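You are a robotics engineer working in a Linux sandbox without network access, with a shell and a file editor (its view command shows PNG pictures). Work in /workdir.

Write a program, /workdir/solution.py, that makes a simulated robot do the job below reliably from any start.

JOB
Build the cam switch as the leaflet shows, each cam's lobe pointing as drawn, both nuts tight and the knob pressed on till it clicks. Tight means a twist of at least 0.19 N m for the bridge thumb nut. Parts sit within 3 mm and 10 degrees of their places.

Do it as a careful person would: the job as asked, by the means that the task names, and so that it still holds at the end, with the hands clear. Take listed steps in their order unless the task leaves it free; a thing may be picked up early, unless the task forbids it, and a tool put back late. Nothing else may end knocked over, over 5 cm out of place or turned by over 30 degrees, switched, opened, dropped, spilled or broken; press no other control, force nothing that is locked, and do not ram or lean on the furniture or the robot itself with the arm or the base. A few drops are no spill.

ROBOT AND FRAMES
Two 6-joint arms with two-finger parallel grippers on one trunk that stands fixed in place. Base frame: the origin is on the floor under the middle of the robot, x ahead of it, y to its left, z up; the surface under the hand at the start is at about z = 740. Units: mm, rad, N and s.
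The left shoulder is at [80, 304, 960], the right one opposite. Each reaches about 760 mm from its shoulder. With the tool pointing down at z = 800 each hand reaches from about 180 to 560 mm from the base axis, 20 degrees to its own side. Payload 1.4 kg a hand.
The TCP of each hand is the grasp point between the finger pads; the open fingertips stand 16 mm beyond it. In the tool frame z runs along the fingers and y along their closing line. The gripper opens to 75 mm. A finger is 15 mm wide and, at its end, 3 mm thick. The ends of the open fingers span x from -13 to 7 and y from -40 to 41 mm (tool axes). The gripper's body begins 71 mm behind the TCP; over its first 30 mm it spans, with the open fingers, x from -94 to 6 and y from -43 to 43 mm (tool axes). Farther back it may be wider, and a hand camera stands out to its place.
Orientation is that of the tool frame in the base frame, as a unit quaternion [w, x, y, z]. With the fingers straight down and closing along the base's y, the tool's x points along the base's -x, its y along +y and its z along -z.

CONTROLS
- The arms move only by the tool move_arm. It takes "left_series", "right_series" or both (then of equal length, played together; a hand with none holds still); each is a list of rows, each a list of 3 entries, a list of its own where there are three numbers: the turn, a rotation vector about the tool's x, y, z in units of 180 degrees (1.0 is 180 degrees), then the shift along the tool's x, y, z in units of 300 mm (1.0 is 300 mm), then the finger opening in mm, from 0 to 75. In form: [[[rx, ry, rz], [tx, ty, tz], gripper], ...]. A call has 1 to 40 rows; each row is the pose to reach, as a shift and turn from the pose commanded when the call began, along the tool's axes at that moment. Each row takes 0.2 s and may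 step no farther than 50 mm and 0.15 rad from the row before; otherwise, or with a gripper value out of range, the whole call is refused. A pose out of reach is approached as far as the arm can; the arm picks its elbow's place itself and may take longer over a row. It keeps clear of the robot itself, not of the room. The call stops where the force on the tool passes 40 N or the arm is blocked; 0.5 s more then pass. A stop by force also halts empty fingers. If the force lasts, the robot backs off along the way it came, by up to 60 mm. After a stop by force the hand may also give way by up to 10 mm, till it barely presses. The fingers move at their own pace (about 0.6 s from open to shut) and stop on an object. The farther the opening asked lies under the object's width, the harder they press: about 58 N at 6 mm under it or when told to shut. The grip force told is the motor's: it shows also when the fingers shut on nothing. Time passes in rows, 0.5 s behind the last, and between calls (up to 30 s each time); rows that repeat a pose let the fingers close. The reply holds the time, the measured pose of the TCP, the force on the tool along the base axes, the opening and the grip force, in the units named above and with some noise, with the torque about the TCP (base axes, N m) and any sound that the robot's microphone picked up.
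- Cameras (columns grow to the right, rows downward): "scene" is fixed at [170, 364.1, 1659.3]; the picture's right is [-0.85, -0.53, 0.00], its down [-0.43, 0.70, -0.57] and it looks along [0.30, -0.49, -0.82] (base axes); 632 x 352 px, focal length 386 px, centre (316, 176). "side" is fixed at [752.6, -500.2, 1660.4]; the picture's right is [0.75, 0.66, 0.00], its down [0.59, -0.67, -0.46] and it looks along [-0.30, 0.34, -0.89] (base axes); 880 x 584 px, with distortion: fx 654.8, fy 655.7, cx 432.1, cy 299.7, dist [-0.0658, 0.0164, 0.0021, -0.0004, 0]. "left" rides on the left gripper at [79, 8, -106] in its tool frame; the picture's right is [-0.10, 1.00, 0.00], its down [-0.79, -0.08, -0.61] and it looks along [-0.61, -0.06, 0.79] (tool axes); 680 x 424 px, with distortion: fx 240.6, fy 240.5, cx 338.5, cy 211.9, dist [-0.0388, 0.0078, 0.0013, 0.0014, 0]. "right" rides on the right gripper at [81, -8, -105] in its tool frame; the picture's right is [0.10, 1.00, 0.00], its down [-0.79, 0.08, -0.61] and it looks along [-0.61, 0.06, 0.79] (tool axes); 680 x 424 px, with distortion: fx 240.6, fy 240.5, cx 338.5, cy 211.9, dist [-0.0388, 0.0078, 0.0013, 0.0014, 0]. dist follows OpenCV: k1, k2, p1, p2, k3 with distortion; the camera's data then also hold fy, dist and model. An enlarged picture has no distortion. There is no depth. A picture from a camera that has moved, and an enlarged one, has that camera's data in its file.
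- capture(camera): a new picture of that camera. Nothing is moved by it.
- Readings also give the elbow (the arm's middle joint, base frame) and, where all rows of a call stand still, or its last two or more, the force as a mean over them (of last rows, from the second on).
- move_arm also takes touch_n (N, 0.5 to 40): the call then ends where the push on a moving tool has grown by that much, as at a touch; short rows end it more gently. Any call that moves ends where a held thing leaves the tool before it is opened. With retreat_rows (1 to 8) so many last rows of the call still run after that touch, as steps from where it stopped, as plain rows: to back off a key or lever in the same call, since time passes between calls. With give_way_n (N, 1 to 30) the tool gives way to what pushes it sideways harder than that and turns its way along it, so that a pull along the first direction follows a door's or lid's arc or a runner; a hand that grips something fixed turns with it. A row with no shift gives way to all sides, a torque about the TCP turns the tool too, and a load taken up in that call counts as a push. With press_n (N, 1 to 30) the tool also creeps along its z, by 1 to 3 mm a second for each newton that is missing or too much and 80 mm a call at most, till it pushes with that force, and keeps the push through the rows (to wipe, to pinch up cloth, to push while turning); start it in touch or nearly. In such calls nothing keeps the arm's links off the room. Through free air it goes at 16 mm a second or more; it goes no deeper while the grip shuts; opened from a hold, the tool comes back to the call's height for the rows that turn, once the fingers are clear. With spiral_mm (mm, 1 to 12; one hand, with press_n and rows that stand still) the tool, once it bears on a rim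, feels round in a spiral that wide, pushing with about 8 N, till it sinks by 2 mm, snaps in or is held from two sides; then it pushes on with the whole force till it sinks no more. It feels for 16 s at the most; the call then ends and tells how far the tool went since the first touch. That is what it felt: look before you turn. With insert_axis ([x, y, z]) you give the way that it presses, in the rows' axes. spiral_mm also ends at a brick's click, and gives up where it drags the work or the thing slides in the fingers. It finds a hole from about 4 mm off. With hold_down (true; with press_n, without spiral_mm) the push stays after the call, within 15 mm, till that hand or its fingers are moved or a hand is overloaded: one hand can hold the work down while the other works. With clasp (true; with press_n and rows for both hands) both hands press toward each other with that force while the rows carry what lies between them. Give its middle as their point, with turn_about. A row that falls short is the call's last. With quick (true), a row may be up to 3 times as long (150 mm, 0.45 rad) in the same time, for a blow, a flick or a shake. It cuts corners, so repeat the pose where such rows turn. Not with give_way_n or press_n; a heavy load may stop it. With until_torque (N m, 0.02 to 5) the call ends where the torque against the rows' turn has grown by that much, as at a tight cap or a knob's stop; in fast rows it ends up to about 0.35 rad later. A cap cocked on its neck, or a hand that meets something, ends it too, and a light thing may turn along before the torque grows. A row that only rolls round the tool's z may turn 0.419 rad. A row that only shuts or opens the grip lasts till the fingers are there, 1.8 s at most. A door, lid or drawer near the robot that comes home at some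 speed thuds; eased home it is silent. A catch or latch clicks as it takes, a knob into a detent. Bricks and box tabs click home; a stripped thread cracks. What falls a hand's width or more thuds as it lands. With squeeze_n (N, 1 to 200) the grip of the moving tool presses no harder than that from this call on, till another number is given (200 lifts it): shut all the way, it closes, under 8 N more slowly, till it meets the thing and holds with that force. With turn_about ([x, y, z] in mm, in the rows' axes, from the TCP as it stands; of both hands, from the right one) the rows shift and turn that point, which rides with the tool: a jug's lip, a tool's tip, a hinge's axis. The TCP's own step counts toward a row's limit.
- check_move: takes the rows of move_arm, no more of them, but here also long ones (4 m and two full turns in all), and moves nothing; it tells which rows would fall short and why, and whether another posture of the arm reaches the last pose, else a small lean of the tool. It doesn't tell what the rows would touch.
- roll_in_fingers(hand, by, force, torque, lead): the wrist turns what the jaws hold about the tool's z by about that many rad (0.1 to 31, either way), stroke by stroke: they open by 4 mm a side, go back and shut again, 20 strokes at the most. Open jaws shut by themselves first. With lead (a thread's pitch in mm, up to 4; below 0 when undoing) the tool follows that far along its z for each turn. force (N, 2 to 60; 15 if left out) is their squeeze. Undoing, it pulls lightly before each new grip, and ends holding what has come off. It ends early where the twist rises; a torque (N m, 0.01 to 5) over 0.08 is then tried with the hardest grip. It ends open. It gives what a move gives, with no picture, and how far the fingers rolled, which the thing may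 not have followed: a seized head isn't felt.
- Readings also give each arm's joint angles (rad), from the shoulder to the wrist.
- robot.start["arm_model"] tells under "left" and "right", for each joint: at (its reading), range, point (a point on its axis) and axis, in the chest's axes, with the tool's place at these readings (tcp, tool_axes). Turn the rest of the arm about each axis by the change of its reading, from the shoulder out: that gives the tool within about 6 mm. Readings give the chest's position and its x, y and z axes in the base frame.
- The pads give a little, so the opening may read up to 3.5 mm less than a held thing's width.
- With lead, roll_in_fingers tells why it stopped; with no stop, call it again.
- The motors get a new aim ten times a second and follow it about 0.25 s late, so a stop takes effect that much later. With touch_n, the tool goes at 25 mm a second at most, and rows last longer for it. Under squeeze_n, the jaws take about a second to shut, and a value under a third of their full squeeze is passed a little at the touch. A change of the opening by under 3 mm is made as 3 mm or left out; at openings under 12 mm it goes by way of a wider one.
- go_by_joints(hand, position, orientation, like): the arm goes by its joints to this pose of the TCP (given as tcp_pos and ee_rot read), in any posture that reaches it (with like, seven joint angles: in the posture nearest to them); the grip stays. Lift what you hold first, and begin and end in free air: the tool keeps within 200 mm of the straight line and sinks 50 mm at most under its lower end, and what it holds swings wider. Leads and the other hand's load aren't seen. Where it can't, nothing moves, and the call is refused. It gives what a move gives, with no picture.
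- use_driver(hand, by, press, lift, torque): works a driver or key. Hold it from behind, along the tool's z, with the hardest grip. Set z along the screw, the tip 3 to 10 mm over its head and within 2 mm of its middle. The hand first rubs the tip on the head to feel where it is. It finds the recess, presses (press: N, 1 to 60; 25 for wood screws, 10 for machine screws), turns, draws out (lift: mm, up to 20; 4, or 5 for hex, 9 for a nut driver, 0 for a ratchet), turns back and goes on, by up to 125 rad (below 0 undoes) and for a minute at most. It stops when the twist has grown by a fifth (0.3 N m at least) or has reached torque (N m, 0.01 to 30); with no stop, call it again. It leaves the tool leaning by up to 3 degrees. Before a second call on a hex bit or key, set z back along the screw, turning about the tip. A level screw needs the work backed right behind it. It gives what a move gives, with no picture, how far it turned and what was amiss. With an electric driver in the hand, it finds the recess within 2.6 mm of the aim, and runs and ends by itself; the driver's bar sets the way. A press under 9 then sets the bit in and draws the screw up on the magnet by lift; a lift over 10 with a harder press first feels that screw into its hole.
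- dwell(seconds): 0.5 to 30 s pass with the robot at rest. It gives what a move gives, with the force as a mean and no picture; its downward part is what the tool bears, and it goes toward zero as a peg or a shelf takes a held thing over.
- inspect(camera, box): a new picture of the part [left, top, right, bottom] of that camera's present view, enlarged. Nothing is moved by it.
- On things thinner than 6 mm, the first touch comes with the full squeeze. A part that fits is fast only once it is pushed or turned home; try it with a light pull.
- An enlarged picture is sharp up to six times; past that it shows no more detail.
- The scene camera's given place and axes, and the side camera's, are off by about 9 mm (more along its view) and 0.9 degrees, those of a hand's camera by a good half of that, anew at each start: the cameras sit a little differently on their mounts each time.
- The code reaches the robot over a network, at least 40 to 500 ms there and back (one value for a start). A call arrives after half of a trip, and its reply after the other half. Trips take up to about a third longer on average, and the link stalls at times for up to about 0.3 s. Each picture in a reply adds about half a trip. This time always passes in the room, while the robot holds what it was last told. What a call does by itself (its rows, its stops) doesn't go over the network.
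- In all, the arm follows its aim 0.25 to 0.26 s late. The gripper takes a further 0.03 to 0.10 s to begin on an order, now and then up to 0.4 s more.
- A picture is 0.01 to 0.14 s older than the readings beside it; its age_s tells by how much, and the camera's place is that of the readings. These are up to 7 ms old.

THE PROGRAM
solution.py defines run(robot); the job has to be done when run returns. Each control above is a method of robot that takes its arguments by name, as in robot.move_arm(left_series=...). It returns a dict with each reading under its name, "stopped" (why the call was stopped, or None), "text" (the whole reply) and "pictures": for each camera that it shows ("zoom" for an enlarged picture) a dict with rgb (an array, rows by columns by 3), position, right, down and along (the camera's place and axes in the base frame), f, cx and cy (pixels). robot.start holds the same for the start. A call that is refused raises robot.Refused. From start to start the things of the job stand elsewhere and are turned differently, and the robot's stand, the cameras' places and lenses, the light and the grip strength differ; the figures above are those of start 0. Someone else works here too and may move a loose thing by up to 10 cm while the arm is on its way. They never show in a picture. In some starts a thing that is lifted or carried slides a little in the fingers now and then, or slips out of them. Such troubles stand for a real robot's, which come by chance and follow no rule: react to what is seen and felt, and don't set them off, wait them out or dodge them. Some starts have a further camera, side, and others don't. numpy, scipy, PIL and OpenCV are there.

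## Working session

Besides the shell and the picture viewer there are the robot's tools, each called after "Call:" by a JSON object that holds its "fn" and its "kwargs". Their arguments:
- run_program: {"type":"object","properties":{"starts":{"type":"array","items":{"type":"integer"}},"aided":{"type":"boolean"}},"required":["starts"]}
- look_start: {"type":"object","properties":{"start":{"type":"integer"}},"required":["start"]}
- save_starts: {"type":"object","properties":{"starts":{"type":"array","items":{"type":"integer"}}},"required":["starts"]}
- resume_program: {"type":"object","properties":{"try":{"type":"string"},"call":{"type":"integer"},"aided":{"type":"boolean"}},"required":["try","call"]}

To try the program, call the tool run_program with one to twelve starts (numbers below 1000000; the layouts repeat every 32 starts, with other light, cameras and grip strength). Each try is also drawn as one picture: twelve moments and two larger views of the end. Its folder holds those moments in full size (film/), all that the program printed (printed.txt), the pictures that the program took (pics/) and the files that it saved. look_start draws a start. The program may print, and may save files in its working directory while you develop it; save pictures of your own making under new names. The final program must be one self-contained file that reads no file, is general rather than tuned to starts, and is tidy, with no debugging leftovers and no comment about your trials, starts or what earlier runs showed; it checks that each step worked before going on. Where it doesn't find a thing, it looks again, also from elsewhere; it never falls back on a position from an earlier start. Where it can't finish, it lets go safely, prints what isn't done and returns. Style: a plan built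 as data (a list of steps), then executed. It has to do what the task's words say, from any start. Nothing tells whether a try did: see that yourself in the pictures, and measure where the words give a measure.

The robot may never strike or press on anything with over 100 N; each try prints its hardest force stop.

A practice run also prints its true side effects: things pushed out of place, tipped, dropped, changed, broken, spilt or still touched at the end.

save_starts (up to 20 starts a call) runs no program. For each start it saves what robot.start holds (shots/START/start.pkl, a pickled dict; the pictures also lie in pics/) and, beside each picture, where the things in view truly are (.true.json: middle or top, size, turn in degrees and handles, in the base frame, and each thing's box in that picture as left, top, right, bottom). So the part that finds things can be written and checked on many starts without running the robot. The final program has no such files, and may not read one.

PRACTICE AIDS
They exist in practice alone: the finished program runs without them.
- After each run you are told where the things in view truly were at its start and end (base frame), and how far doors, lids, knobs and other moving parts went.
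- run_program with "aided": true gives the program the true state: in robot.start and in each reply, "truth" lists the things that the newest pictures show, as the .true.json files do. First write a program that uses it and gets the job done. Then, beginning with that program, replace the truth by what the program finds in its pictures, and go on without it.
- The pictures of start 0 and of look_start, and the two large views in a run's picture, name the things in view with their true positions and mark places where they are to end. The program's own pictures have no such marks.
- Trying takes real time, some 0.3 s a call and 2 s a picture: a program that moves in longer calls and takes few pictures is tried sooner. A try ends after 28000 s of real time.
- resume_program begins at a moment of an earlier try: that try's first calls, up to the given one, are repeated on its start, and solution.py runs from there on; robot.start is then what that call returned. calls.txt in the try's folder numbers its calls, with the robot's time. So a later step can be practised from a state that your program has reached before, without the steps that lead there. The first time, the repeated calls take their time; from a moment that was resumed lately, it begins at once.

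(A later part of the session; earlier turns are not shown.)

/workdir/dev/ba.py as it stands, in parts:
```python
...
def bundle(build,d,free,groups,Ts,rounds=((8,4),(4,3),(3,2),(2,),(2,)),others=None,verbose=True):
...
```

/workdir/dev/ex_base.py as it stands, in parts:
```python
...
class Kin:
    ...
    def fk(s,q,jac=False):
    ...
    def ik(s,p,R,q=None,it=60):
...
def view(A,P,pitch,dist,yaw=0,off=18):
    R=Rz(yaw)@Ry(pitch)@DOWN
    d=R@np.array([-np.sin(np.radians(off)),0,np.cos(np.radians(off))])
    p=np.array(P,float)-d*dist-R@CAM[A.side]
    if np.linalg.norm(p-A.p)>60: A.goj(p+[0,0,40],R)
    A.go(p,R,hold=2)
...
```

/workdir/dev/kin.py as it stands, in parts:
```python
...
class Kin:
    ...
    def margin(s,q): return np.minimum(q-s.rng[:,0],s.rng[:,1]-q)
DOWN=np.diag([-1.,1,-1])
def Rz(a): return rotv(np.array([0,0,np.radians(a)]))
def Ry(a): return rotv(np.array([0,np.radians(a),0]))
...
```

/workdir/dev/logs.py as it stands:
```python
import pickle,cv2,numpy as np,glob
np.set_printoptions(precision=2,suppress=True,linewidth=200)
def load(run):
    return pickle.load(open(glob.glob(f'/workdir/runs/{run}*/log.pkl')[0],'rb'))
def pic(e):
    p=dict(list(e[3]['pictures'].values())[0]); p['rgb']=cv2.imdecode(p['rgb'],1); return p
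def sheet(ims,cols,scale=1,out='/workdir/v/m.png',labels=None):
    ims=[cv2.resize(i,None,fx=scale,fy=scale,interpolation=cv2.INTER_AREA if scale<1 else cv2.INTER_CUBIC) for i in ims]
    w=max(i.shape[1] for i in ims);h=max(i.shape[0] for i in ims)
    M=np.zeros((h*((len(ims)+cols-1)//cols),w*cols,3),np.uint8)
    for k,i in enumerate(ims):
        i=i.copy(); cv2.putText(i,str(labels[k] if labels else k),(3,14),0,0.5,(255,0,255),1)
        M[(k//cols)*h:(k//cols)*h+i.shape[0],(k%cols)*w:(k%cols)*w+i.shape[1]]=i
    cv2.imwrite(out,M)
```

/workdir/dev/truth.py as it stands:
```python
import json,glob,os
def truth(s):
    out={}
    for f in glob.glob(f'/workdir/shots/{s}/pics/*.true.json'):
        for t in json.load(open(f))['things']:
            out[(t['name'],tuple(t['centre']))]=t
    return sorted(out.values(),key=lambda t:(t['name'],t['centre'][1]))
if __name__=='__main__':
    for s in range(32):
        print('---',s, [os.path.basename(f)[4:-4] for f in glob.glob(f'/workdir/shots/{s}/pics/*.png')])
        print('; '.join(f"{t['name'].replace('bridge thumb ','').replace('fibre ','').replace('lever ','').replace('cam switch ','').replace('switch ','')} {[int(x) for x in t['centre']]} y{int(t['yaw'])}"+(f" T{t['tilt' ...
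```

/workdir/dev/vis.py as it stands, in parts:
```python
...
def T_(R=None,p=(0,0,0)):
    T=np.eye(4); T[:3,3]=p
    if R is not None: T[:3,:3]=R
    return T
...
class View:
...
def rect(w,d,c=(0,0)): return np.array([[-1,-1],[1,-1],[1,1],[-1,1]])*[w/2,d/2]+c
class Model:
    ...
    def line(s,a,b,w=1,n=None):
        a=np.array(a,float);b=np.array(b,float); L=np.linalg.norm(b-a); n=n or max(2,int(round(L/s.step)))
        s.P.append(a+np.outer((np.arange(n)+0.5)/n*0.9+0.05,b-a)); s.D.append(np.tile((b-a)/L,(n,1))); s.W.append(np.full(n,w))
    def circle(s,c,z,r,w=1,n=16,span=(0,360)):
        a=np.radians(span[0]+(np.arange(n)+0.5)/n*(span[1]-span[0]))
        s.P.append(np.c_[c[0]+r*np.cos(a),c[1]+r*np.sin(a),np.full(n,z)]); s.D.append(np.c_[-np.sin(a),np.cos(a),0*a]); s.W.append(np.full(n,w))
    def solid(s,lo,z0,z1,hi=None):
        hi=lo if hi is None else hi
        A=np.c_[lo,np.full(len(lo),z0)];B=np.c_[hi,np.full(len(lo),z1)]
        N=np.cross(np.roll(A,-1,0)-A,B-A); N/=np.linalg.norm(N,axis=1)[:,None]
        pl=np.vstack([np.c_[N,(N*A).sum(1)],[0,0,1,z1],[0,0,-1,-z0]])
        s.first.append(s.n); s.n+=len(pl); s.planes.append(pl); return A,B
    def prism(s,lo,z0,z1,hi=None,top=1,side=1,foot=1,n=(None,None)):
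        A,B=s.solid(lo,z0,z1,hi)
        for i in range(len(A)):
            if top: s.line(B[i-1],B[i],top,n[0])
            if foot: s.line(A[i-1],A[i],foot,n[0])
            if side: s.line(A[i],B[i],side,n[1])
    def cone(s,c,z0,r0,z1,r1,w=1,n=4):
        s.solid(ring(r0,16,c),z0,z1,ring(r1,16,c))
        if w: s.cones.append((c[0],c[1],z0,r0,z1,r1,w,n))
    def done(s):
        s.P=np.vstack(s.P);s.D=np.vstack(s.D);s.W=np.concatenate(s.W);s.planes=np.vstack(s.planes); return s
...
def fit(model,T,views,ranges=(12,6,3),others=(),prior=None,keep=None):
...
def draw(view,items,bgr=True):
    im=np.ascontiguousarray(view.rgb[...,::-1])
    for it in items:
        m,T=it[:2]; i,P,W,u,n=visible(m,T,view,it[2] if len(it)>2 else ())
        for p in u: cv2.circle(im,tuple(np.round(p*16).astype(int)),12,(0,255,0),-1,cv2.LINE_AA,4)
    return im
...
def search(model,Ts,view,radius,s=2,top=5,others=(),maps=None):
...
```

```bash
cd /workdir; cat > dev/b6.py <<'E'
import sys,time; sys.path.insert(0,'dev')
from logs import *; from kin import *; from mbase import *
O=pickle.load(open('dev/cal13.pkl','rb')); _,X=pickle.load(open('dev/fing.pkl','rb'))
for run,(st,T0,DD) in O.items():
  for side in('right','left'):
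    K=Kin(st,side); x=X[(run[4:],side)]; F=T_(None,x[:3]); print(run,side,x[:3]); 
    for _,q,Tc,T,s,n,k,Tt,note in sorted([d for d in DD if d[0]==side],key=lambda d:-d[1][2]):
        Tr=T0@inv(T)@Tt@F; q2,e=K.ik(Tr[:3,3],Tr[:3,:3],q); p,R=K.fk(q)
        print(k,round(s,2),np.degrees(q).round(),'dp',(Tr[:3,3]-Tt[:3,3]).round(1),'dq',np.degrees(q2-q).round(1),'qerr',np.degrees(q-note['q']).round(1)[1:4],'fk',(p-Tt[:3,3]).round(1))
E
python3 dev/b6.py | grep -v 'xx' | head -76
```

```text
013_start4 right [-4.12  2.35  4.82]
52 0.82 [ 25.  13. 111.  18.  92.  49.] dp [  2.4  -8.6 -18.5] dq [-0.5  4.  -3.2  3.6  0.8 -4.1] qerr [ 1.2 -1.   1.2] fk [-0.1 -0.3 -0.2]
62 0.78 [ 23.  14. 110.  22.  80. -13.] dp [  2.2  -6.5 -15.8] dq [-0.1  3.9 -3.1  3.7  1.  -3.8] qerr [ 1.5 -1.   0.9] fk [ 0.3 -0.2 -0.2]
77 0.84 [ 37.  16. 102.  19.  96.  47.] dp [  4.9 -10.9 -20.4] dq [-1.   3.5 -2.7  3.5  0.2 -4.5] qerr [ 0.8 -1.   1. ] fk [ 0.1  0.  -0.5]
112 0.83 [ 37.  14.  99.  30. 107.  20.] dp [  4.3 -10.3 -14.9] dq [-0.9  3.5 -2.4  3.1  0.5 -4.3] qerr [ 0.1 -1.3  1.3] fk [0.1 0.6 0.6]
97 0.83 [28. 26. 97. 14. 83. 10.] dp [  3.1  -7.6 -19.6] dq [-0.3  3.9 -3.9  4.7  0.8 -3.7] qerr [ 1.7 -0.9  0.8] fk [ 0.1  0.1 -0.4]
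102 0.84 [33. 30. 84. 41. 98. 43.] dp [  2.4 -10.5 -13. ] dq [-0.6  3.7 -4.   4.3  0.9 -4.3] qerr [-1.3  1.2 -0.8] fk [0.  0.4 0.2]
87 0.8 [ 27.  27.  83.  48.  87. -56.] dp [  3.5  -7.9 -12.7] dq [-0.5  3.9 -3.7  4.2  0.9 -3.9] qerr [ 1.4 -0.6 -0.9] fk [-0.1 -0.6 -0.3]
47 0.8 [ 44.  32.  82.  46. 111. -37.] dp [ 5.  -9.1 -8.8] dq [-0.6  3.  -2.5  3.3  1.1 -4.5] qerr [-0.9  1.3  0.6] fk [0.1 0.2 0. ]
122 0.84 [ 48.  32.  76.  50. 113.  11.] dp [  5.  -11.7 -11.7] dq [-0.7  3.2 -2.5  3.1  1.1 -4.6] qerr [ 1.7 -0.8  1.1] fk [-0.2 -0.  -0. ]
82 0.88 [19. 41. 74. 41. 81. 57.] dp [  1.7  -7.7 -14.7] dq [-0.3  4.7 -6.3  5.9  1.1 -3.8] qerr [-0.8  0.7 -0.4] fk [ 0.4 -0.3 -0. ]
72 0.83 [29. 38. 74. 51. 88. 41.] dp [  2.2 -11.5 -12.9] dq [-0.6  4.5 -5.4  5.3  1.4 -4. ] qerr [ 1.8 -0.5 -0.3] fk [-0.3  0.2  0.2]
107 0.87 [ 30.  41.  69.  40. 100.  30.] dp [  1.5  -7.5 -13.7] dq [-0.3  4.6 -6.3  5.9  0.6 -3.9] qerr [-1.   0.7  0.2] fk [-0.5  0.2 -0.6]
67 0.85 [ 40.  39.  68.  51. 111.  52.] dp [  2.9 -11.  -11.7] dq [-0.6  3.9 -4.8  4.6  1.  -4.6] qerr [-1.1  0.9 -0.4] fk [-0.   0.  -0.2]
117 0.81 [ 37.  36.  67.  54.  97. -31.] dp [  4.3  -9.7 -10.2] dq [-0.5  3.8 -4.4  4.8  1.1 -4. ] qerr [-1.1  0.9 -0.5] fk [ 0.3 -0.1 -0.1]
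57 0.82 [ 41.  47.  56.  56. 107. -59.] dp [  4.6  -7.5 -10.2] dq [-0.5  4.  -5.   5.   1.  -4.3] qerr [-1.1  1.3 -1. ] fk [ 0.1  0.2 -0.1]
127 0.81 [ 43.  44.  51.  68. 113.   8.] dp [  4.5 -11.   -8.3] dq [-0.5  4.4 -5.5  4.9  1.3 -4.1] qerr [-0.7  0.6 -0.3] fk [ 0.2 -0.   0.5]
92 0.85 [37. 45. 48. 62. 94. 28.] dp [  2.8 -10.7 -13.6] dq [-0.5  5.3 -7.4  6.4  1.  -4.2] qerr [-1.2  1.5 -1.1] fk [0.2 0.1 0. ]
132 0.77 [ 21.  45.  46.  72.  74. -57.] dp [  1.6  -7.1 -11. ] dq [-0.3  6.2 -9.3  7.6  1.3 -3.6] qerr [-1.3  1.1 -0.8] fk [-0.1  0.2  0.4]
137 0.8 [29. 51. 41. 76. 83. 14.] dp [-0.1 -9.5 -9.9] dq [-0.2  6.1 -9.3  7.4  1.3 -3.7] qerr [-0.9  0.6 -0.6] fk [-0.2  0.1  0.2]
142 0.85 [ 40.  53.  36.  69. 100.  45.] dp [ -0.1 -11.8 -14.2] dq [ -0.4   6.5 -10.1   7.7   1.   -4.3] qerr [-1.   0.2  1. ] fk [-0.6 -0.  -0.6]
147 0.83 [ 45.  59.  32.  73. 103. -30.] dp [  3.3 -14.2 -10.3] dq [-0.7  4.9 -6.9  6.   1.3 -4.1] qerr [-1.2  0.3 -0.3] fk [-0.3  0.  -0. ]
152 0.78 [ 36.  62.  30.  67. 103.  -9.] dp [ -1.1 -15.6 -12. ] dq [-0.6  4.6 -6.4  5.9  1.1 -4.1] qerr [-1.9  2.3 -0.4] fk [ 0.3 -0.3  0.2]
157 0.86 [ 32.  60.  27.  74. 103.  37.] dp [-12.1 -18.8 -24.9] dq [-0.5  0.1  4.9  0.8  1.  -4.2] qerr [-0.5  2.9 -2.7] fk [ 0.3  0.2 -0.1]
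013_start4 left [-6.27  1.13  7.95]
013_start3 right [ 2.58 -1.02 -5.02]
52 0.75 [ 30.  17. 111.  12.  87.  12.] dp [  7.3 -14.  -19.8] dq [-1.8  4.9 -4.5  5.2 -0.9 -5.1] qerr [ 0.6 -0.7  0.8] fk [ 0.3 -0.1  0.3]
62 0.68 [ 36.  20. 111.  15.  77. -54.] dp [  7.5 -10.3 -19.5] dq [-1.7  5.  -4.9  6.1 -1.1 -5.5] qerr [ 1.7 -0.9  1.1] fk [-0.1 -0.4 -0.4]
77 0.81 [ 43.  26. 102.  14.  88. -34.] dp [  9.4 -12.8 -20.6] dq [-2.   4.6 -4.6  5.8 -1.4 -5.5] qerr [ 1.6 -0.7  1.1] fk [ 0.   0.  -0.1]
112 0.82 [30. 28. 99. 14. 87. 50.] dp [  4.5 -12.2 -22.5] dq [-1.4  4.8 -4.9  5.5 -0.9 -5.2] qerr [ 1.8 -1.   1. ] fk [ 0.4 -0.1  0.6]
97 0.83 [ 46.  22.  97.  21.  87. -30.] dp [ 12.2 -14.9 -21.9] dq [-2.3  4.5 -3.9  5.2 -1.5 -5.8] qerr [ 1.3 -0.6  0.8] fk [ 0.5 -0.3  0.1]
102 0.79 [ 27.  32.  84.  34.  69. -32.] dp [  6.9 -11.1 -15.2] dq [-1.4  5.2 -6.5  7.1 -0.4 -4.6] qerr [-1.   1.4 -1.2] fk [ 0.   0.3 -0.5]
87 0.82 [28. 35. 83. 29. 82. 25.] dp [  6.6 -14.6 -17.3] dq [-1.6  5.3 -6.7  6.9 -0.8 -4.9] qerr [-0.9 -0.9  0.9] fk [ 0.4 -0.4  0.6]
47 0.76 [ 45.  41.  82.  15.  95. -34.] dp [ 11.3 -13.8 -20.7] dq [-1.9  4.8 -6.2  7.1 -1.4 -5.3] qerr [-1.   1.   1.1] fk [ 0.1 -0.2 -0.5]
122 0.83 [23. 38. 76. 31. 70. 66.] dp [  5.8 -12.3 -22.2] dq [-1.4  5.4 -6.6  6.6 -0.4 -4.8] qerr [ 1.8 -0.9 -0.9] fk [ 0.1 -0.2 -0.2]
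82 0.77 [ 47.  35.  74.  43. 108.  26.] dp [ 10.9 -18.3 -15.8] dq [-2.2  4.6 -5.2  5.4 -0.8 -5.7] qerr [-1.   0.8 -0.7] fk [ 0.  -0.1 -0.2]
72 0.81 [29. 33. 74. 43. 72. -4.] dp [  7.5 -13.  -17.6] dq [-1.5  5.5 -6.4  6.6 -0.5 -4.8] qerr [ 0.8 -0.5 -1.3] fk [0.3 0.4 0.6]
107 0.81 [ 35.  34.  69.  47.  83. -48.] dp [  7.   -9.6 -17. ] dq [-1.4  5.6 -6.9  7.1 -0.9 -5. ] qerr [-1.5  0.9 -1.1] fk [0.  0.3 0.4]
67 0.83 [41. 43. 68. 37. 94. 56.] dp [  9.4 -18.8 -20.3] dq [-2.   5.2 -6.7  6.6 -0.8 -5.6] qerr [-1.5  1.3 -0.9] fk [ 0.2 -0.4  0.5]
117 0.66 [ 43.  45.  67.  29.  86. -29.] dp [ 11.3 -13.  -19. ] dq [ -1.5   7.  -10.9  10.6  -0.5  -4.6] qerr [-1.3  1.2 -0.9] fk [ 0.5 -0.2  0.1]
57 0.85 [ 45.  48.  56.  57. 109.  69.] dp [  6.7 -18.7 -15.9] dq [-1.9  5.5 -7.4  6.5 -0.5 -6. ] qerr [-1.   0.9 -0.9] fk [ 0.2 -0.2  0.6]
127 0.84 [ 47.  50.  51.  57.  89. -33.] dp [  9.6 -14.6 -15.3] dq [ -1.8   7.2 -10.8   9.3  -0.7  -5.3] qerr [-1.2  1.  -0.7] fk [-0.5  0.3 -0.2]
92 0.82 [ 39.  46.  49.  65.  81. -36.] dp [  6.9 -12.7 -14.2] dq [ -1.4   7.3 -10.7   9.1  -0.4  -4.9] qerr [-1.8  1.9 -1.5] fk [ 0.4 -0.3  0.5]
132 0.84 [ 44.  54.  46.  56.  90. -62.] dp [  8.4 -13.8 -17.6] dq [ -1.6   8.8 -14.   11.3  -0.9  -5.3] qerr [-1.3  0.8  0.9] fk [ 0.3 -0.6  0.6]
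137 0.85 [ 47.  56.  41.  56.  93. -35.] dp [ 10.7 -18.1 -17.1] dq [ -1.9   8.6 -13.9  10.9  -0.9  -5.4] qerr [-1.5  0.9 -0.8] fk [ 0.7 -0.2  0.2]
142 0.84 [ 43.  55.  36.  56. 101. -19.] dp [  8.7 -18.5 -19.8] dq [ -1.9   9.6 -15.5  11.3  -1.2  -5.4] qerr [-0.3  0.5 -0.5] fk [ 0.  -0.4  0.4]
147 0.82 [ 31.  63.  33.  54.  69. -47.] dp [ -0.7 -18.6 -19.7] dq [ -1.5   8.4 -13.9  11.6  -0.7  -4.8] qerr [-1.6  1.  -0.9] fk [0.2 0.1 0.7]
157 0.81 [ 32.  62.  30.  70.  79. -12.] dp [ -4.2 -19.2 -18.4] dq [-1.3  5.1 -6.1  6.8 -0.6 -4.9] qerr [2.7 6.2 3.4] fk [ 0.  -0.1  0.4]
152 0.8 [ 31.  62.  29.  71.  77. -23.] dp [ -4.1 -20.4 -18.7] dq [-1.5  2.  -0.4  3.5 -0.6 -4.9] qerr [ 0.1  1.  -3.8] fk [ 0.1 -0.3 -0.7]
013_start3 left [-3.43 -0.65  1.1 ]
013_start17 right [ 2.86 -1.17 -2.01]
52 0.79 [ 30.  18. 111.  12.  86.  13.] dp [ 0.  -0.6 -6.3] dq [ 0.6  0.3  1.3 -1.5  3.5  6.3] qerr [ 1.5 -1.   1.1] fk [0.2 0.2 0.5]
62 0.81 [ 35.  13. 111.  18. 102.  48.] dp [ 1.3 -0.5 -5. ] dq [ 1.   0.4  1.  -0.8  4.   6.3] qerr [ 1.2 -0.9  1. ] fk [ 0.1 -0.   0.5]
77 0.79 [ 23.  29. 102.  20.  70.  45.] dp [ 3.  -1.1 -7.7] dq [ 0.7  0.3  0.7 -0.7  3.9  6.4] qerr [ 1.7 -0.7  1.1] fk [ 0.1 -0.5 -0.5]
112 0.73 [31. 19. 99. 34. 89.  9.] dp [-0.2 -1.4 -6.5] dq [ 0.7 -0.2  1.8 -1.7  3.8  6.4] qerr [ 1.5 -1.   1.1] fk [ 0.3  0.3 -0.4]
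97 0.81 [ 42.  22.  97.  23. 108.  35.] dp [ 0.4 -0.3 -5.7] dq [ 0.8  0.3  1.3 -1.3  3.8  6.1] qerr [ 1.2 -1.   1.4] fk [-0.2 -0.2 -0.3]
102 0.82 [20. 33. 84. 29. 70. 35.] dp [ 2.8 -1.4 -5.8] dq [ 0.5 -0.1  1.1 -0.8  3.7  6.5] qerr [-1.   1.  -0.8] fk [ 0.4 -0.3 -0. ]
87 0.8 [ 29.  28.  83.  33.  73. -21.] dp [-2.9 -2.3 -7.8] dq [ 0.5 -0.3  2.1 -1.7  3.3  6.5] qerr [ 1.4 -0.9  1. ] fk [-0.1  0.1  0.5]
47 0.84 [25. 32. 82. 30. 78. 64.] dp [ 2.2 -0.2 -6.1] dq [ 0.9 -0.1  0.9 -0.3  4.   6.2] qerr [-1.   1.   1.2] fk [-0.2  0.1  0.1]
122 0.82 [30. 34. 75. 43. 72. -5.] dp [-2.6  0.6 -7.2] dq [ 0.8 -0.5  2.3 -1.9  3.5  6.5] qerr [ 1.6 -1.3 -0.5] fk [0.3 0.3 0.2]
82 0.79 [42. 32. 74. 55. 97. 12.] dp [-1.7  1.4 -5.6] dq [ 1.1 -0.6  2.2 -1.8  3.9  6.6] qerr [-1.3  0.7 -1. ] fk [ 0.1  0.1 -0.5]
72 0.82 [29. 39. 74. 44. 78. 47.] dp [ 3.6 -2.4 -8.2] dq [ 0.6  0.1  1.1 -0.7  4.2  6.4] qerr [ 2.  -0.6  0.9] fk [ 0.2 -0.2 -0.5]
107 0.82 [ 46.  33.  69.  50. 100.  -1.] dp [-3.3  0.6 -6.8] dq [ 1.  -0.7  3.  -2.4  3.7  6.4] qerr [-0.2  0.9 -1.1] fk [-0.2  0.5  0.3]
67 0.83 [ 42.  39.  67.  45.  88. -10.] dp [-2.2 -1.3 -6.6] dq [ 0.6 -0.6  2.5 -2.1  3.6  6.3] qerr [-1.   0.7 -0.5] fk [-0.1  0.4 -0.4]
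117 0.81 [32. 41. 67. 40. 90. -5.] dp [-1.5 -0.9 -5.6] dq [ 0.5 -0.5  2.2 -1.9  3.3  6.3] qerr [-1.   1.1 -0.7] fk [ 0.1 -0.2 -0.5]
162 0.82 [23. 42. 59. 59. 79. 52.] dp [ 3.2 -2.7 -7.2] dq [ 0.6 -0.3  1.5 -0.7  3.9  6.5] qerr [ 1.  -1.   1.1] fk [ 0.3 -0.5 -0. ]
57 0.8 [ 45.  48.  57.  56. 109.  69.] dp [ 3.  -0.3 -5.1] dq [ 0.9  0.4  0.7 -0.2  4.   6.4] qerr [-1.5  1.5 -1.3] fk [ 0.3 -0.4 -0.6]
127 0.83 [ 43.  54.  50.  50.  93. -13.] dp [-3.3  0.5 -6.6] dq [ 0.8 -0.6  2.6 -2.3  3.4  6.3] qerr [-0.6  0.3 -0.5] fk [-0.1 -0.2 -0.1]
92 0.86 [30. 51. 48. 51. 88. 32.] dp [ 1.9 -1.1 -5.5] dq [ 0.5 -0.6  2.4 -1.5  3.5  6.2] qerr [-1.2  1.1 -0.9] fk [ 0.5 -0.4  0.2]
132 0.77 [ 32.  54.  45.  67.  74. -57.] dp [-3.8 -5.4 -7.2] dq [ 0.4 -1.4  4.3 -3.   2.8  6.7] qerr [ 2.3  0.1 -0.2] fk [ 0.9 -0.1  0.8]
137 0.79 [25. 54. 40. 69. 81. 33.] dp [ 1.7 -0.5 -7.3] dq [ 0.6 -0.8  2.7 -1.6  3.7  6.5] qerr [ 2.2  0.3 -0.5] fk [0.2 0.2 0. ]
142 0.81 [ 42.  57.  37.  72. 103. -28.] dp [-3.9  0.1 -5. ] dq [ 0.8 -1.9  5.  -3.5  3.   6.2] qerr [-1.2  1.2 -0.9] fk [ 0.1  0.  -0.4]
147 0.78 [ 36.  55.  32.  78.  78. -67.] dp [-4.  -5.4 -7.5] dq [ 0.5 -2.4  6.2 -3.8  2.8  6.7] qerr [ 1.7  0.1 -1.1] fk [ 0.7 -0.2  0.5]
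152 0.82 [ 28.  66.  28.  71.  68. -37.] dp [-3.  -3.6 -6.4] dq [ 0.3 -3.1  7.3 -4.7  3.   6.8] qerr [ 0.3 -0.2  0.8] fk [-0.2 -0.  -0.4]
157 0.81 [ 44.  67.  23.  71.  99. -29.] dp [-3.7 -1.2 -6.7] dq [ 0.6 -3.2  8.  -4.9  2.9  6.1] qerr [ 1.2 -0.5  1.1] fk [-0.1  0.2  0.1]
013_start17 left [ 7.68  5.13 -7.31]
```

```bash
cd /workdir
cat > dev/b7.py <<'E'
import sys; sys.path.insert(0,'dev')
from kin import *; from truth import truth
st=pickle.load(open('shots/0/start.pkl','rb')); K={s:Kin(st,s) for s in('left','right')}
def mint(side,P,yaw,zs=(770,850)):
    k=K[side]; sg=1 if side=='left' else -1
    for tilt in range(0,60,2):
        R=Rz(yaw)@Ry(-tilt)@DOWN; ok=True
        for z in zs:
            az=np.arctan2(P[1]-300*sg,P[0]-60); q,e=k.ik(np.array([P[0],P[1],z]),R,[-sg*az,0.8,1.2,0.8,1.57,0],40)
            if e>0.5 or k.margin(q).min()<0.12 or q[2]<np.radians(40): ok=False;break
        if ok: return tilt
    return 99
for s in range(32):
    b=[t for t in truth(s) if t['name'].endswith('base')][0]; c=np.array(b['centre'],float); y=b['yaw']; X=Rz(y)[:,0]
    P=c-17*X; S=c+13*X
    f=lambda side,P: mint(side,P,np.degrees(np.arctan2(P[1]-(300 if side=='left' else -300),P[0]-60)),(830,850))
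    print(s,c[:2],y,'switch L,R',mint('left',P,y),mint('right',P,y+180),'bridge L,R',mint('left',c+35*-X,y,(820,850)),mint('right',c+35*X,y+180,(820,850)),'radial shaft L,R',f('left',S),f('right',S),'stud+ L,R',f('left',c+56*X),f('right',c+56*X),'stud- L,R',f('left',c-56*X),f('right',c-56*X))
E
python3 dev/b7.py
```

```text
0 [ 502. -123.] -94.0 switch L,R 48 2 bridge L,R 46 0 radial shaft L,R 38 4 stud+ L,R 44 0 stud- L,R 28 12
1 [502.  37.] -55.0 switch L,R 10 99 bridge L,R 6 99 radial shaft L,R 16 24 stud+ L,R 26 24 stud- L,R 2 24
2 [487.  66.] -107.0 switch L,R 0 30 bridge L,R 0 20 radial shaft L,R 8 22 stud+ L,R 10 14 stud- L,R 6 36
3 [542.  85.] -77.0 switch L,R 16 99 bridge L,R 12 99 radial shaft L,R 18 36 stud+ L,R 24 32 stud- L,R 10 44
4 [531.  -4.] -83.0 switch L,R 28 44 bridge L,R 24 38 radial shaft L,R 26 22 stud+ L,R 32 18 stud- L,R 16 30
5 [535.  92.] -117.0 switch L,R 99 44 bridge L,R 99 32 radial shaft L,R 14 34 stud+ L,R 14 26 stud- L,R 16 50
6 [526. -85.] -68.0 switch L,R 34 99 bridge L,R 30 99 radial shaft L,R 36 14 stud+ L,R 46 14 stud- L,R 24 14
7 [515.  79.] -55.0 switch L,R 8 99 bridge L,R 4 99 radial shaft L,R 14 32 stud+ L,R 24 30 stud- L,R 0 34
8 [517.  92.] -104.0 switch L,R 4 42 bridge L,R 0 32 radial shaft L,R 12 32 stud+ L,R 14 24 stud- L,R 10 44
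9 [490.  -9.] -90.0 switch L,R 18 22 bridge L,R 14 10 radial shaft L,R 18 14 stud+ L,R 26 8 stud- L,R 10 22
10 [517.  85.] -56.0 switch L,R 8 99 bridge L,R 4 99 radial shaft L,R 14 32 stud+ L,R 22 32 stud- L,R 0 34
11 [507. -37.] -82.0 switch L,R 26 24 bridge L,R 22 12 radial shaft L,R 26 14 stud+ L,R 34 10 stud- L,R 16 20
12 [484.  75.] -103.0 switch L,R 0 32 bridge L,R 0 22 radial shaft L,R 6 24 stud+ L,R 10 16 stud- L,R 2 36
13 [502.  87.] -107.0 switch L,R 0 38 bridge L,R 0 26 radial shaft L,R 8 28 stud+ L,R 10 20 stud- L,R 6 42
14 [496. 162.] -81.0 switch L,R 0 99 bridge L,R 0 58 radial shaft L,R 2 40 stud+ L,R 6 34 stud- L,R 0 50
15 [510. -22.] -80.0 switch L,R 24 30 bridge L,R 20 22 radial shaft L,R 24 16 stud+ L,R 32 12 stud- L,R 14 22
16 [494.  76.] -83.0 switch L,R 0 44 bridge L,R 0 36 radial shaft L,R 10 26 stud+ L,R 16 20 stud- L,R 0 34
17 [525.  39.] -113.0 switch L,R 99 34 bridge L,R 99 22 radial shaft L,R 18 26 stud+ L,R 20 16 stud- L,R 18 38
18 [544. -62.] -80.0 switch L,R 40 50 bridge L,R 36 99 radial shaft L,R 36 18 stud+ L,R 44 16 stud- L,R 26 24
19 [515.  70.] -96.0 switch L,R 12 42 bridge L,R 6 32 radial shaft L,R 14 28 stud+ L,R 18 22 stud- L,R 8 40
20 [486. -36.] -88.0 switch L,R 22 14 bridge L,R 18 2 radial shaft L,R 22 10 stud+ L,R 28 4 stud- L,R 12 18
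21 [528. -21.] -111.0 switch L,R 99 26 bridge L,R 99 16 radial shaft L,R 26 18 stud+ L,R 30 10 stud- L,R 24 30
22 [492. -55.] -79.0 switch L,R 24 10 bridge L,R 20 0 radial shaft L,R 26 8 stud+ L,R 34 6 stud- L,R 14 14
23 [541.  79.] -71.0 switch L,R 16 99 bridge L,R 12 99 radial shaft L,R 20 36 stud+ L,R 26 32 stud- L,R 8 42
24 [529.  73.] -92.0 switch L,R 18 48 bridge L,R 14 40 radial shaft L,R 16 32 stud+ L,R 20 26 stud- L,R 10 42
25 [479. -83.] -105.0 switch L,R 44 4 bridge L,R 42 0 radial shaft L,R 28 2 stud+ L,R 32 0 stud- L,R 20 12
26 [519. 108.] -94.0 switch L,R 2 50 bridge L,R 0 40 radial shaft L,R 10 34 stud+ L,R 14 28 stud- L,R 6 46
27 [ 510. -141.] -98.0 switch L,R 99 2 bridge L,R 58 0 radial shaft L,R 42 4 stud+ L,R 50 0 stud- L,R 32 12
28 [526.   2.] -86.0 switch L,R 28 40 bridge L,R 24 32 radial shaft L,R 24 22 stud+ L,R 30 18 stud- L,R 16 30
29 [537. -11.] -66.0 switch L,R 26 99 bridge L,R 22 99 radial shaft L,R 28 24 stud+ L,R 38 22 stud- L,R 16 26
30 [515. -44.] -91.0 switch L,R 34 24 bridge L,R 32 12 radial shaft L,R 28 14 stud+ L,R 34 10 stud- L,R 20 22
31 [ 550. -135.] -109.0 switch L,R 99 20 bridge L,R 99 8 radial shaft L,R 48 12 stud+ L,R 52 6 stud- L,R 42 22
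```

```bash
cd /workdir; python3 - <<'E'
import sys; sys.path.insert(0,'dev')
from truth import truth
import json,glob
seen=set()
for t in truth(4):
    if t['name'] not in seen: seen.add(t['name']); print(t)
print([k for k in json.load(open(glob.glob('shots/4/pics/*.true.json')[0]))])
from logs import *
ims=[]
st,L=load('012_start4')
for i,c in ((42,(380,270)),(91,(320,210)),(97,(340,220)),(127,(340,210))):
    im=pic(L[i])['rgb'][...,::-1]; x,y=c; ims.append(np.clip(255*(im[y-110:y+110,x-130:x+130]/255.)**0.65,0,255).astype(np.uint8))
st,L=load('012_start3')
for i,c in ((103,(340,210)),(121,(330,210))):
    im=pic(L[i])['rgb'][...,::-1]; x,y=c; ims.append(np.clip(255*(im[y-110:y+110,x-130:x+130]/255.)**0.65,0,255).astype(np.uint8))
sheet(ims,3,2)
E
```

```text
{'name': 'blue cam', 'centre': [612.0, -254.0, 756.0], 'size': [37.0, 30.0, 15.0], 'yaw': 153.0, 'tilt': 0, 'foot_top_z': [748.0, 763.0], 'box': [44, 286, 64, 300]}
{'name': 'bridge thumb nut', 'centre': [422.0, 231.0, 752.0], 'size': [25.0, 24.0, 15.0], 'yaw': -96.0, 'tilt': 90, 'foot_top_z': [735.0, 769.0], 'box': [220, 200, 237, 214]}
{'name': 'cam switch base', 'centre': [531.0, -4.0, 789.0], 'size': [144.0, 84.0, 99.0], 'yaw': -83.0, 'tilt': 0, 'foot_top_z': [740.0, 839.0], 'box': [76, 238, 181, 305]}
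{'name': 'fibre barrier', 'centre': [550.0, 127.0, 757.0], 'size': [20.0, 34.0, 5.0], 'yaw': -90.0, 'tilt': 0, 'foot_top_z': [755.0, 760.0], 'box': [192, 258, 209, 272]}
{'name': 'lever switch', 'centre': [598.0, 129.0, 753.0], 'size': [27.0, 28.0, 10.0], 'yaw': -56.0, 'tilt': 0, 'foot_top_z': [748.0, 758.0]}
{'name': 'red cam', 'centre': [532.0, -197.0, 756.0], 'size': [37.0, 30.0, 15.0], 'yaw': -94.0, 'tilt': 0, 'foot_top_z': [748.0, 763.0], 'box': [35, 261, 61, 275]}
{'name': 'switch bridge', 'centre': [481.0, -364.0, 744.0], 'size': [136.0, 30.0, 8.0], 'yaw': -8.0, 'tilt': 0, 'foot_top_z': [740.0, 748.0]}
{'name': 'white cam', 'centre': [584.0, -195.0, 756.0], 'size': [37.0, 30.0, 15.0], 'yaw': -66.0, 'tilt': 0, 'foot_top_z': [748.0, 763.0], 'box': [59, 277, 80, 290]}
{'name': 'yellow cam', 'centre': [443.0, -286.0, 756.0], 'size': [37.0, 30.0, 15.0], 'yaw': -80.0, 'tilt': 0, 'foot_top_z': [748.0, 763.0]}
['time_s', 'things']
```

View /workdir/v/m.png

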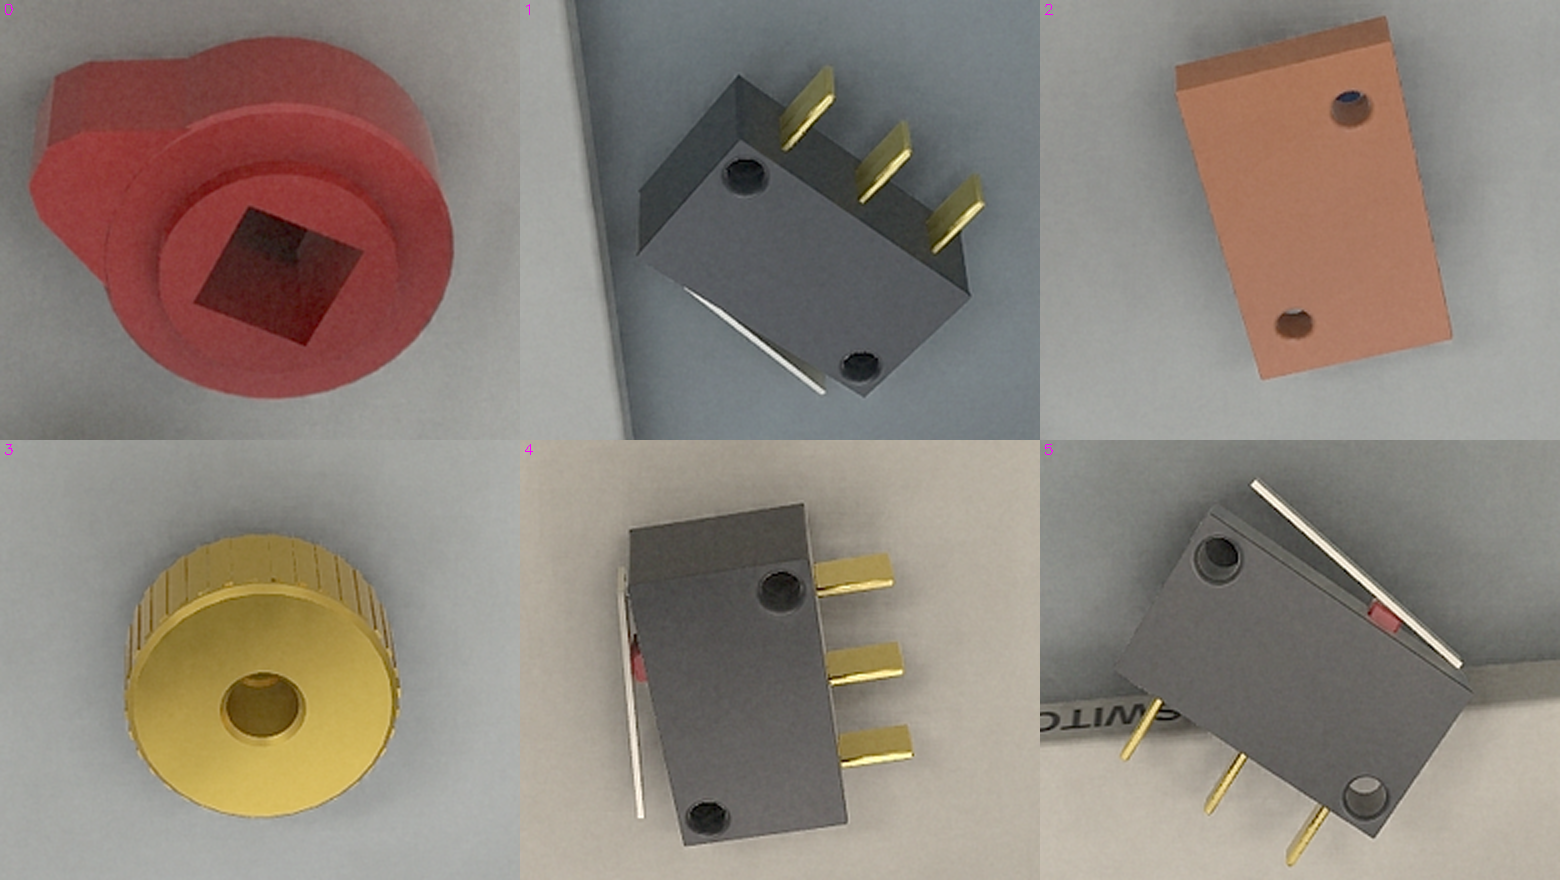

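```bash
cd /workdir; cat > dev/mparts.py <<'E'
from vis import *
G=lambda d:type('g',(),d)
PD={'barrier':dict(w=20,l=34,h=5,hx=5.15,hy=11.1,hr=2.0),
'switch':dict(w=16,l=27.8,h=10.3,hx=5.15,hy=11.1,hr=2.2,ty=9.3,tx=15,tz0=2.8,tz1=7.5,lx0=8.6,lx1=11.7,ly0=-12,ly1=12,lz0=3,lz1=7.3),
'cam':dict(r=15,rt=14.7,h=12,br=10,bh=15,sq=10.5,x1=12.5,y1=8,x2=20.3,y2=4,x3=22,y3=1.5),
'bridge':dict(l=136,w=30,h=8,hx=56,hr=3.3,sx=13,sr=3.3),
'nut':dict(r=12.2,rt=11.4,z0=5,z1=14.4,h=15,cr=7,hr=3.1,hr2=3.7),
'knob':dict(r=11,rt=10,z1=17,h=18)}
def barrier(d):
    g=G(d); m=Model(2.5); m.prism(rect(g.w,g.l),0,g.h,n=(10,2),side=0.5,foot=0.7)
    for s in(-1,1):
        for z in(0,g.h): m.circle((s*g.hx,s*g.hy),z,g.hr,1,12)
    return m.done()
def switch(d):
    g=G(d); m=Model(2.5); m.prism(rect(g.w,g.l),0,g.h,n=(10,4),foot=0.7)
    for s in(-1,1):
        for z in(0,g.h): m.circle((s*g.hx,s*g.hy),z,g.hr,0.7,12)
    for y in(-g.ty,0,g.ty):
        m.line((-8.3,y+.3,g.tz1),(-g.tx,y+.3,g.tz1),0.7,4); m.line((-8.3,y-.3,g.tz1),(-g.tx,y-.3,g.tz1),0.7,4); m.line((-g.tx,y,g.tz0),(-g.tx,y,g.tz1),0.7,2)
        m.line((-8.3,y,g.tz0),(-g.tx,y,g.tz0),0.7,4)
    for z in(g.lz0,g.lz1): m.line((g.lx0,g.ly0,z),(g.lx1,g.ly1,z),0.5,10)
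    m.line((g.lx1,g.ly1,g.lz0),(g.lx1,g.ly1,g.lz1),0.5,2)
    return m.done()
def cam(d):
    g=G(d); m=Model(2.5); o=(0,0); m.cone(o,0,g.r,g.h,g.r,1,5); m.cone(o,g.h,g.br,g.bh,g.br,0.5,1)
    m.circle(o,0,g.r+.01,0.8,32,(35,325)); m.circle(o,g.h,g.rt,1,32,(35,325)); m.circle(o,g.bh,g.br,0.7,24); m.circle(o,g.h,g.br,0.3,16)
    L=np.array([[g.x1,-g.y1],[g.x2,-g.y2],[g.x3,-g.y3],[g.x3,g.y3],[g.x2,g.y2],[g.x1,g.y1]]); A,B=m.solid(L,0,g.h)
    for i,n in enumerate((5,2,2,2,5)): m.line(A[i],A[i+1],1,n); m.line(B[i],B[i+1],1.3,n)
    for i in(1,2,3,4): m.line(A[i],B[i],0.3,3)
    S=rect(g.sq,g.sq)
    for i in range(4):
        for z in(0,g.bh): m.line((*S[i-1],z),(*S[i],z),1.3,6)
    return m.done()
def bridge(d):
    g=G(d); m=Model(5); A,B=m.solid(rect(g.l,g.w),0,g.h)
    for i in range(4): n=(8,28)[i%2]; m.line(B[i-1],B[i],1,n); m.line(A[i-1],A[i],0.6,n); m.line(A[i],B[i],0.5,2)
    for x,r in((-g.hx,g.hr),(g.hx,g.hr),(g.sx,g.sr)):
        for z in(0,g.h): m.circle((x,0),z,r,1.2,12)
    return m.done()
def nut(d):
    g=G(d); m=Model(2); o=(0,0); m.cone(o,0,g.cr,g.z0,g.cr,1,3); m.cone(o,g.z0,g.r,g.z1,g.r,1,5); m.cone(o,g.z1,g.r,g.h,g.rt,0)
    m.circle(o,g.z0,g.r,1,32); m.circle(o,g.z1,g.r,0.5,32); m.circle(o,g.h,g.rt,0.7,32); m.circle(o,0,g.cr,1,20); m.circle(o,g.z0,g.cr,0.4,16)
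    for z in(0,g.h): m.circle(o,z,g.hr,1,12); m.circle(o,z,g.hr2,0.5,12)
    return m.done()
def knob(d):
    g=G(d); m=Model(2); o=(0,0); m.cone(o,0,g.r,g.z1,g.r,1,8); m.cone(o,g.z1,g.r,g.h,g.rt,0)
    m.circle(o,0,g.r,1,32); m.circle(o,g.z1,g.r,0.8,32); m.circle(o,g.h,g.rt,0.5,32)
    return m.done()
BUILD=dict(barrier=barrier,switch=switch,cam=cam,bridge=bridge,nut=nut,knob=knob)
E
cat > dev/b8.py <<'E'
import sys,time; sys.path.insert(0,'dev')
from logs import *; from kin import *; from mparts import *; from ba import *
data={k:[] for k in PD}
for run in ('012_start4','012_start3','012_start14'):
    st,L=load(run)
    for k,e in enumerate(L):
        if e[1]=='note':
            t=e[2]['t']; kind=t['name'].split()[-1]; v=View(pic(L[k+2])); m=BUILD[kind](PD[kind]); h=t['size'][2]
            H=[]
            for sc in(0.85,0.92,1,1.08):
              for dy in ((-5,0,5) if kind!='nut' else (0,)):
                for az in (range(0,360,20) if t['tilt'] else [0]):
                    R=Rz(az)@Ry(t['tilt'])@Rz(-az)@Rz(t['yaw']+dy); c=v.T[:3,3]; P=c+(np.array(t['centre'])-c)*sc
                    H.append(T_(R,P-R@[{'cam':3.5,'switch':-1.5}.get(kind,0),0,h/2]))
            C=search(m,H,v,140,2,8); R=[fit(m,T,[v],(14,8,4,3)) for s,T in C]; R.sort(key=lambda r:-r[1]*min(r[2],60)); T,s,n=R[0]
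            print(run,k,kind,t['tilt'],round(s,2),round(n),round(np.degrees(np.arccos(T[2,2]))))
            if s>0.42: data[kind].append((run,k,T))
pickle.dump(data,open('dev/parts0.pkl','wb'))
E
time python3 dev/b8.py | tr '\n' ';'
```

```text
012_start4 40 cam 0 0.7 132 6;012_start4 46 cam 0 0.78 131 6;012_start4 52 cam 0 0.71 135 6;012_start4 58 cam 0 0.41 123 13;012_start4 64 bridge 0 0.88 139 5;012_start4 89 switch 0 0.68 117 2;012_start4 95 barrier 0 0.88 81 2;012_start4 101 switch 0 0.66 113 3;012_start4 107 switch 16 0.67 111 12;012_start4 113 barrier 0 0.9 81 2;012_start4 119 switch 0 0.69 115 2;012_start4 125 nut 0 0.67 83 2;012_start4 131 nut 90 0.51 90 87;012_start3 40 cam 0 0.68 130 7;012_start3 46 cam 20 0.72 129 21;012_start3 52 cam 0 0.64 129 6;012_start3 58 cam 0 0.06 130 7;012_start3 64 bridge 0 0.7 111 6;012_start3 89 switch 0 0.66 113 3;012_start3 95 barrier 0 0.88 81 2;012_start3 101 switch 0 0.77 123 3;012_start3 107 switch 0 0.71 114 4;012_start3 113 barrier 0 0.87 81 1;012_start3 119 switch 23 0.74 115 26;012_start3 125 nut 0 0.59 83 3;012_start3 131 nut 11 0.62 92 13;012_start14 40 cam 0 0.77 132 3;012_start14 46 cam 0 0.75 140 2;012_start14 52 cam 0 0.68 131 4;012_start14 58 cam 0 0.74 132 3;012_start14 64 bridge 0 0.81 134 2;012_start14 89 switch 0 0.65 113 0;012_start14 95 barrier 0 0.83 81 1;012_start14 101 switch 0 0.64 121 0;012_start14 107 switch 0 0.68 114 1;012_start14 113 barrier 0 0.85 81 0;012_start14 119 switch 0 0.71 123 1;012_start14 125 nut 11 0.61 91 11;012_start14 131 nut 0 0.57 82 2;
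real	0m5.951s
user	0m5.901s
sys	0m0.114s
```

```bash
cd /workdir; cat > dev/b9.py <<'E'
import sys,time; sys.path.insert(0,'dev')
from logs import *; from kin import *; from mparts import *; from ba import *
data=pickle.load(open('dev/parts0.pkl','rb')); LL={r:load(r)[1] for r in ('012_start4','012_start3','012_start14')}
fix=dict(barrier=['hy'],switch=['hy'],cam=['r'],bridge=['hx'],nut=['r']); ims=[]
for kind,fx in fix.items():
    Gs=[[View(pic(LL[r][k+2]))] for r,k,T in data[kind]]; Ts=[T for r,k,T in data[kind]]
    d,Ts,sc=bundle(BUILD[kind],PD[kind],[k for k in PD[kind] if k not in fx],Gs,Ts,((6,4),)*3+((3,),)*3+((2,),)*3,verbose=False)
    print(kind,{k:round(float(v),2) for k,v in d.items()},np.round(sc,2)); m=BUILD[kind](d)
    for g,T in list(zip(Gs,Ts))[:3]:
        v=g[0]; u=v.pix(app(inv(v.T)@T,[0,0,5])).astype(int); im=np.pad(draw(v,[(m,T)]),((150,150),(150,150),(0,0))); ims.append(im[u[1]+30:u[1]+270,u[0]+20:u[0]+280])
sheet(ims,5,1.25)
E
time python3 dev/b9.py
```

```text
barrier {'w': 20.09, 'l': 33.88, 'h': 4.9, 'hx': 5.2, 'hy': 11.1, 'hr': 1.86} [0.95 0.95 0.93 0.91 0.94 0.95]
switch {'w': 15.8, 'l': 27.69, 'h': 10.15, 'hx': 5.15, 'hy': 11.1, 'hr': 1.88, 'ty': 8.99, 'tx': 15.01, 'tz0': 2.13, 'tz1': 7.37, 'lx0': 8.65, 'lx1': 11.54, 'ly0': -12.02, 'ly1': 12.04, 'lz0': 4.14, 'lz1': 7.25} [0.85 0.75 0.76 0.84 0.77 0.86 0.79 0.78 0.75 0.76 0.8  0.83]
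cam {'r': 15.0, 'rt': 15.04, 'h': 12.12, 'br': 10.05, 'bh': 14.93, 'sq': 10.71, 'x1': 12.7, 'y1': 8.35, 'x2': 20.11, 'y2': 4.62, 'x3': 22.19, 'y3': 2.07} [0.84 0.94 0.82 0.92 0.92 0.87 0.88 0.91 0.83 0.89]
bridge {'l': 135.67, 'w': 29.71, 'h': 7.54, 'hx': 56.0, 'hr': 3.55, 'sx': 12.93, 'sr': 3.7} [0.98 0.98 0.9 ]
nut {'r': 12.2, 'rt': 11.6, 'z0': 4.78, 'z1': 13.69, 'h': 14.28, 'cr': 7.61, 'hr': 3.11, 'hr2': 3.85} [0.79 0.63 0.65 0.65 0.54 0.7 ]
real	0m2.149s
user	0m2.153s
sys	0m0.180s
```

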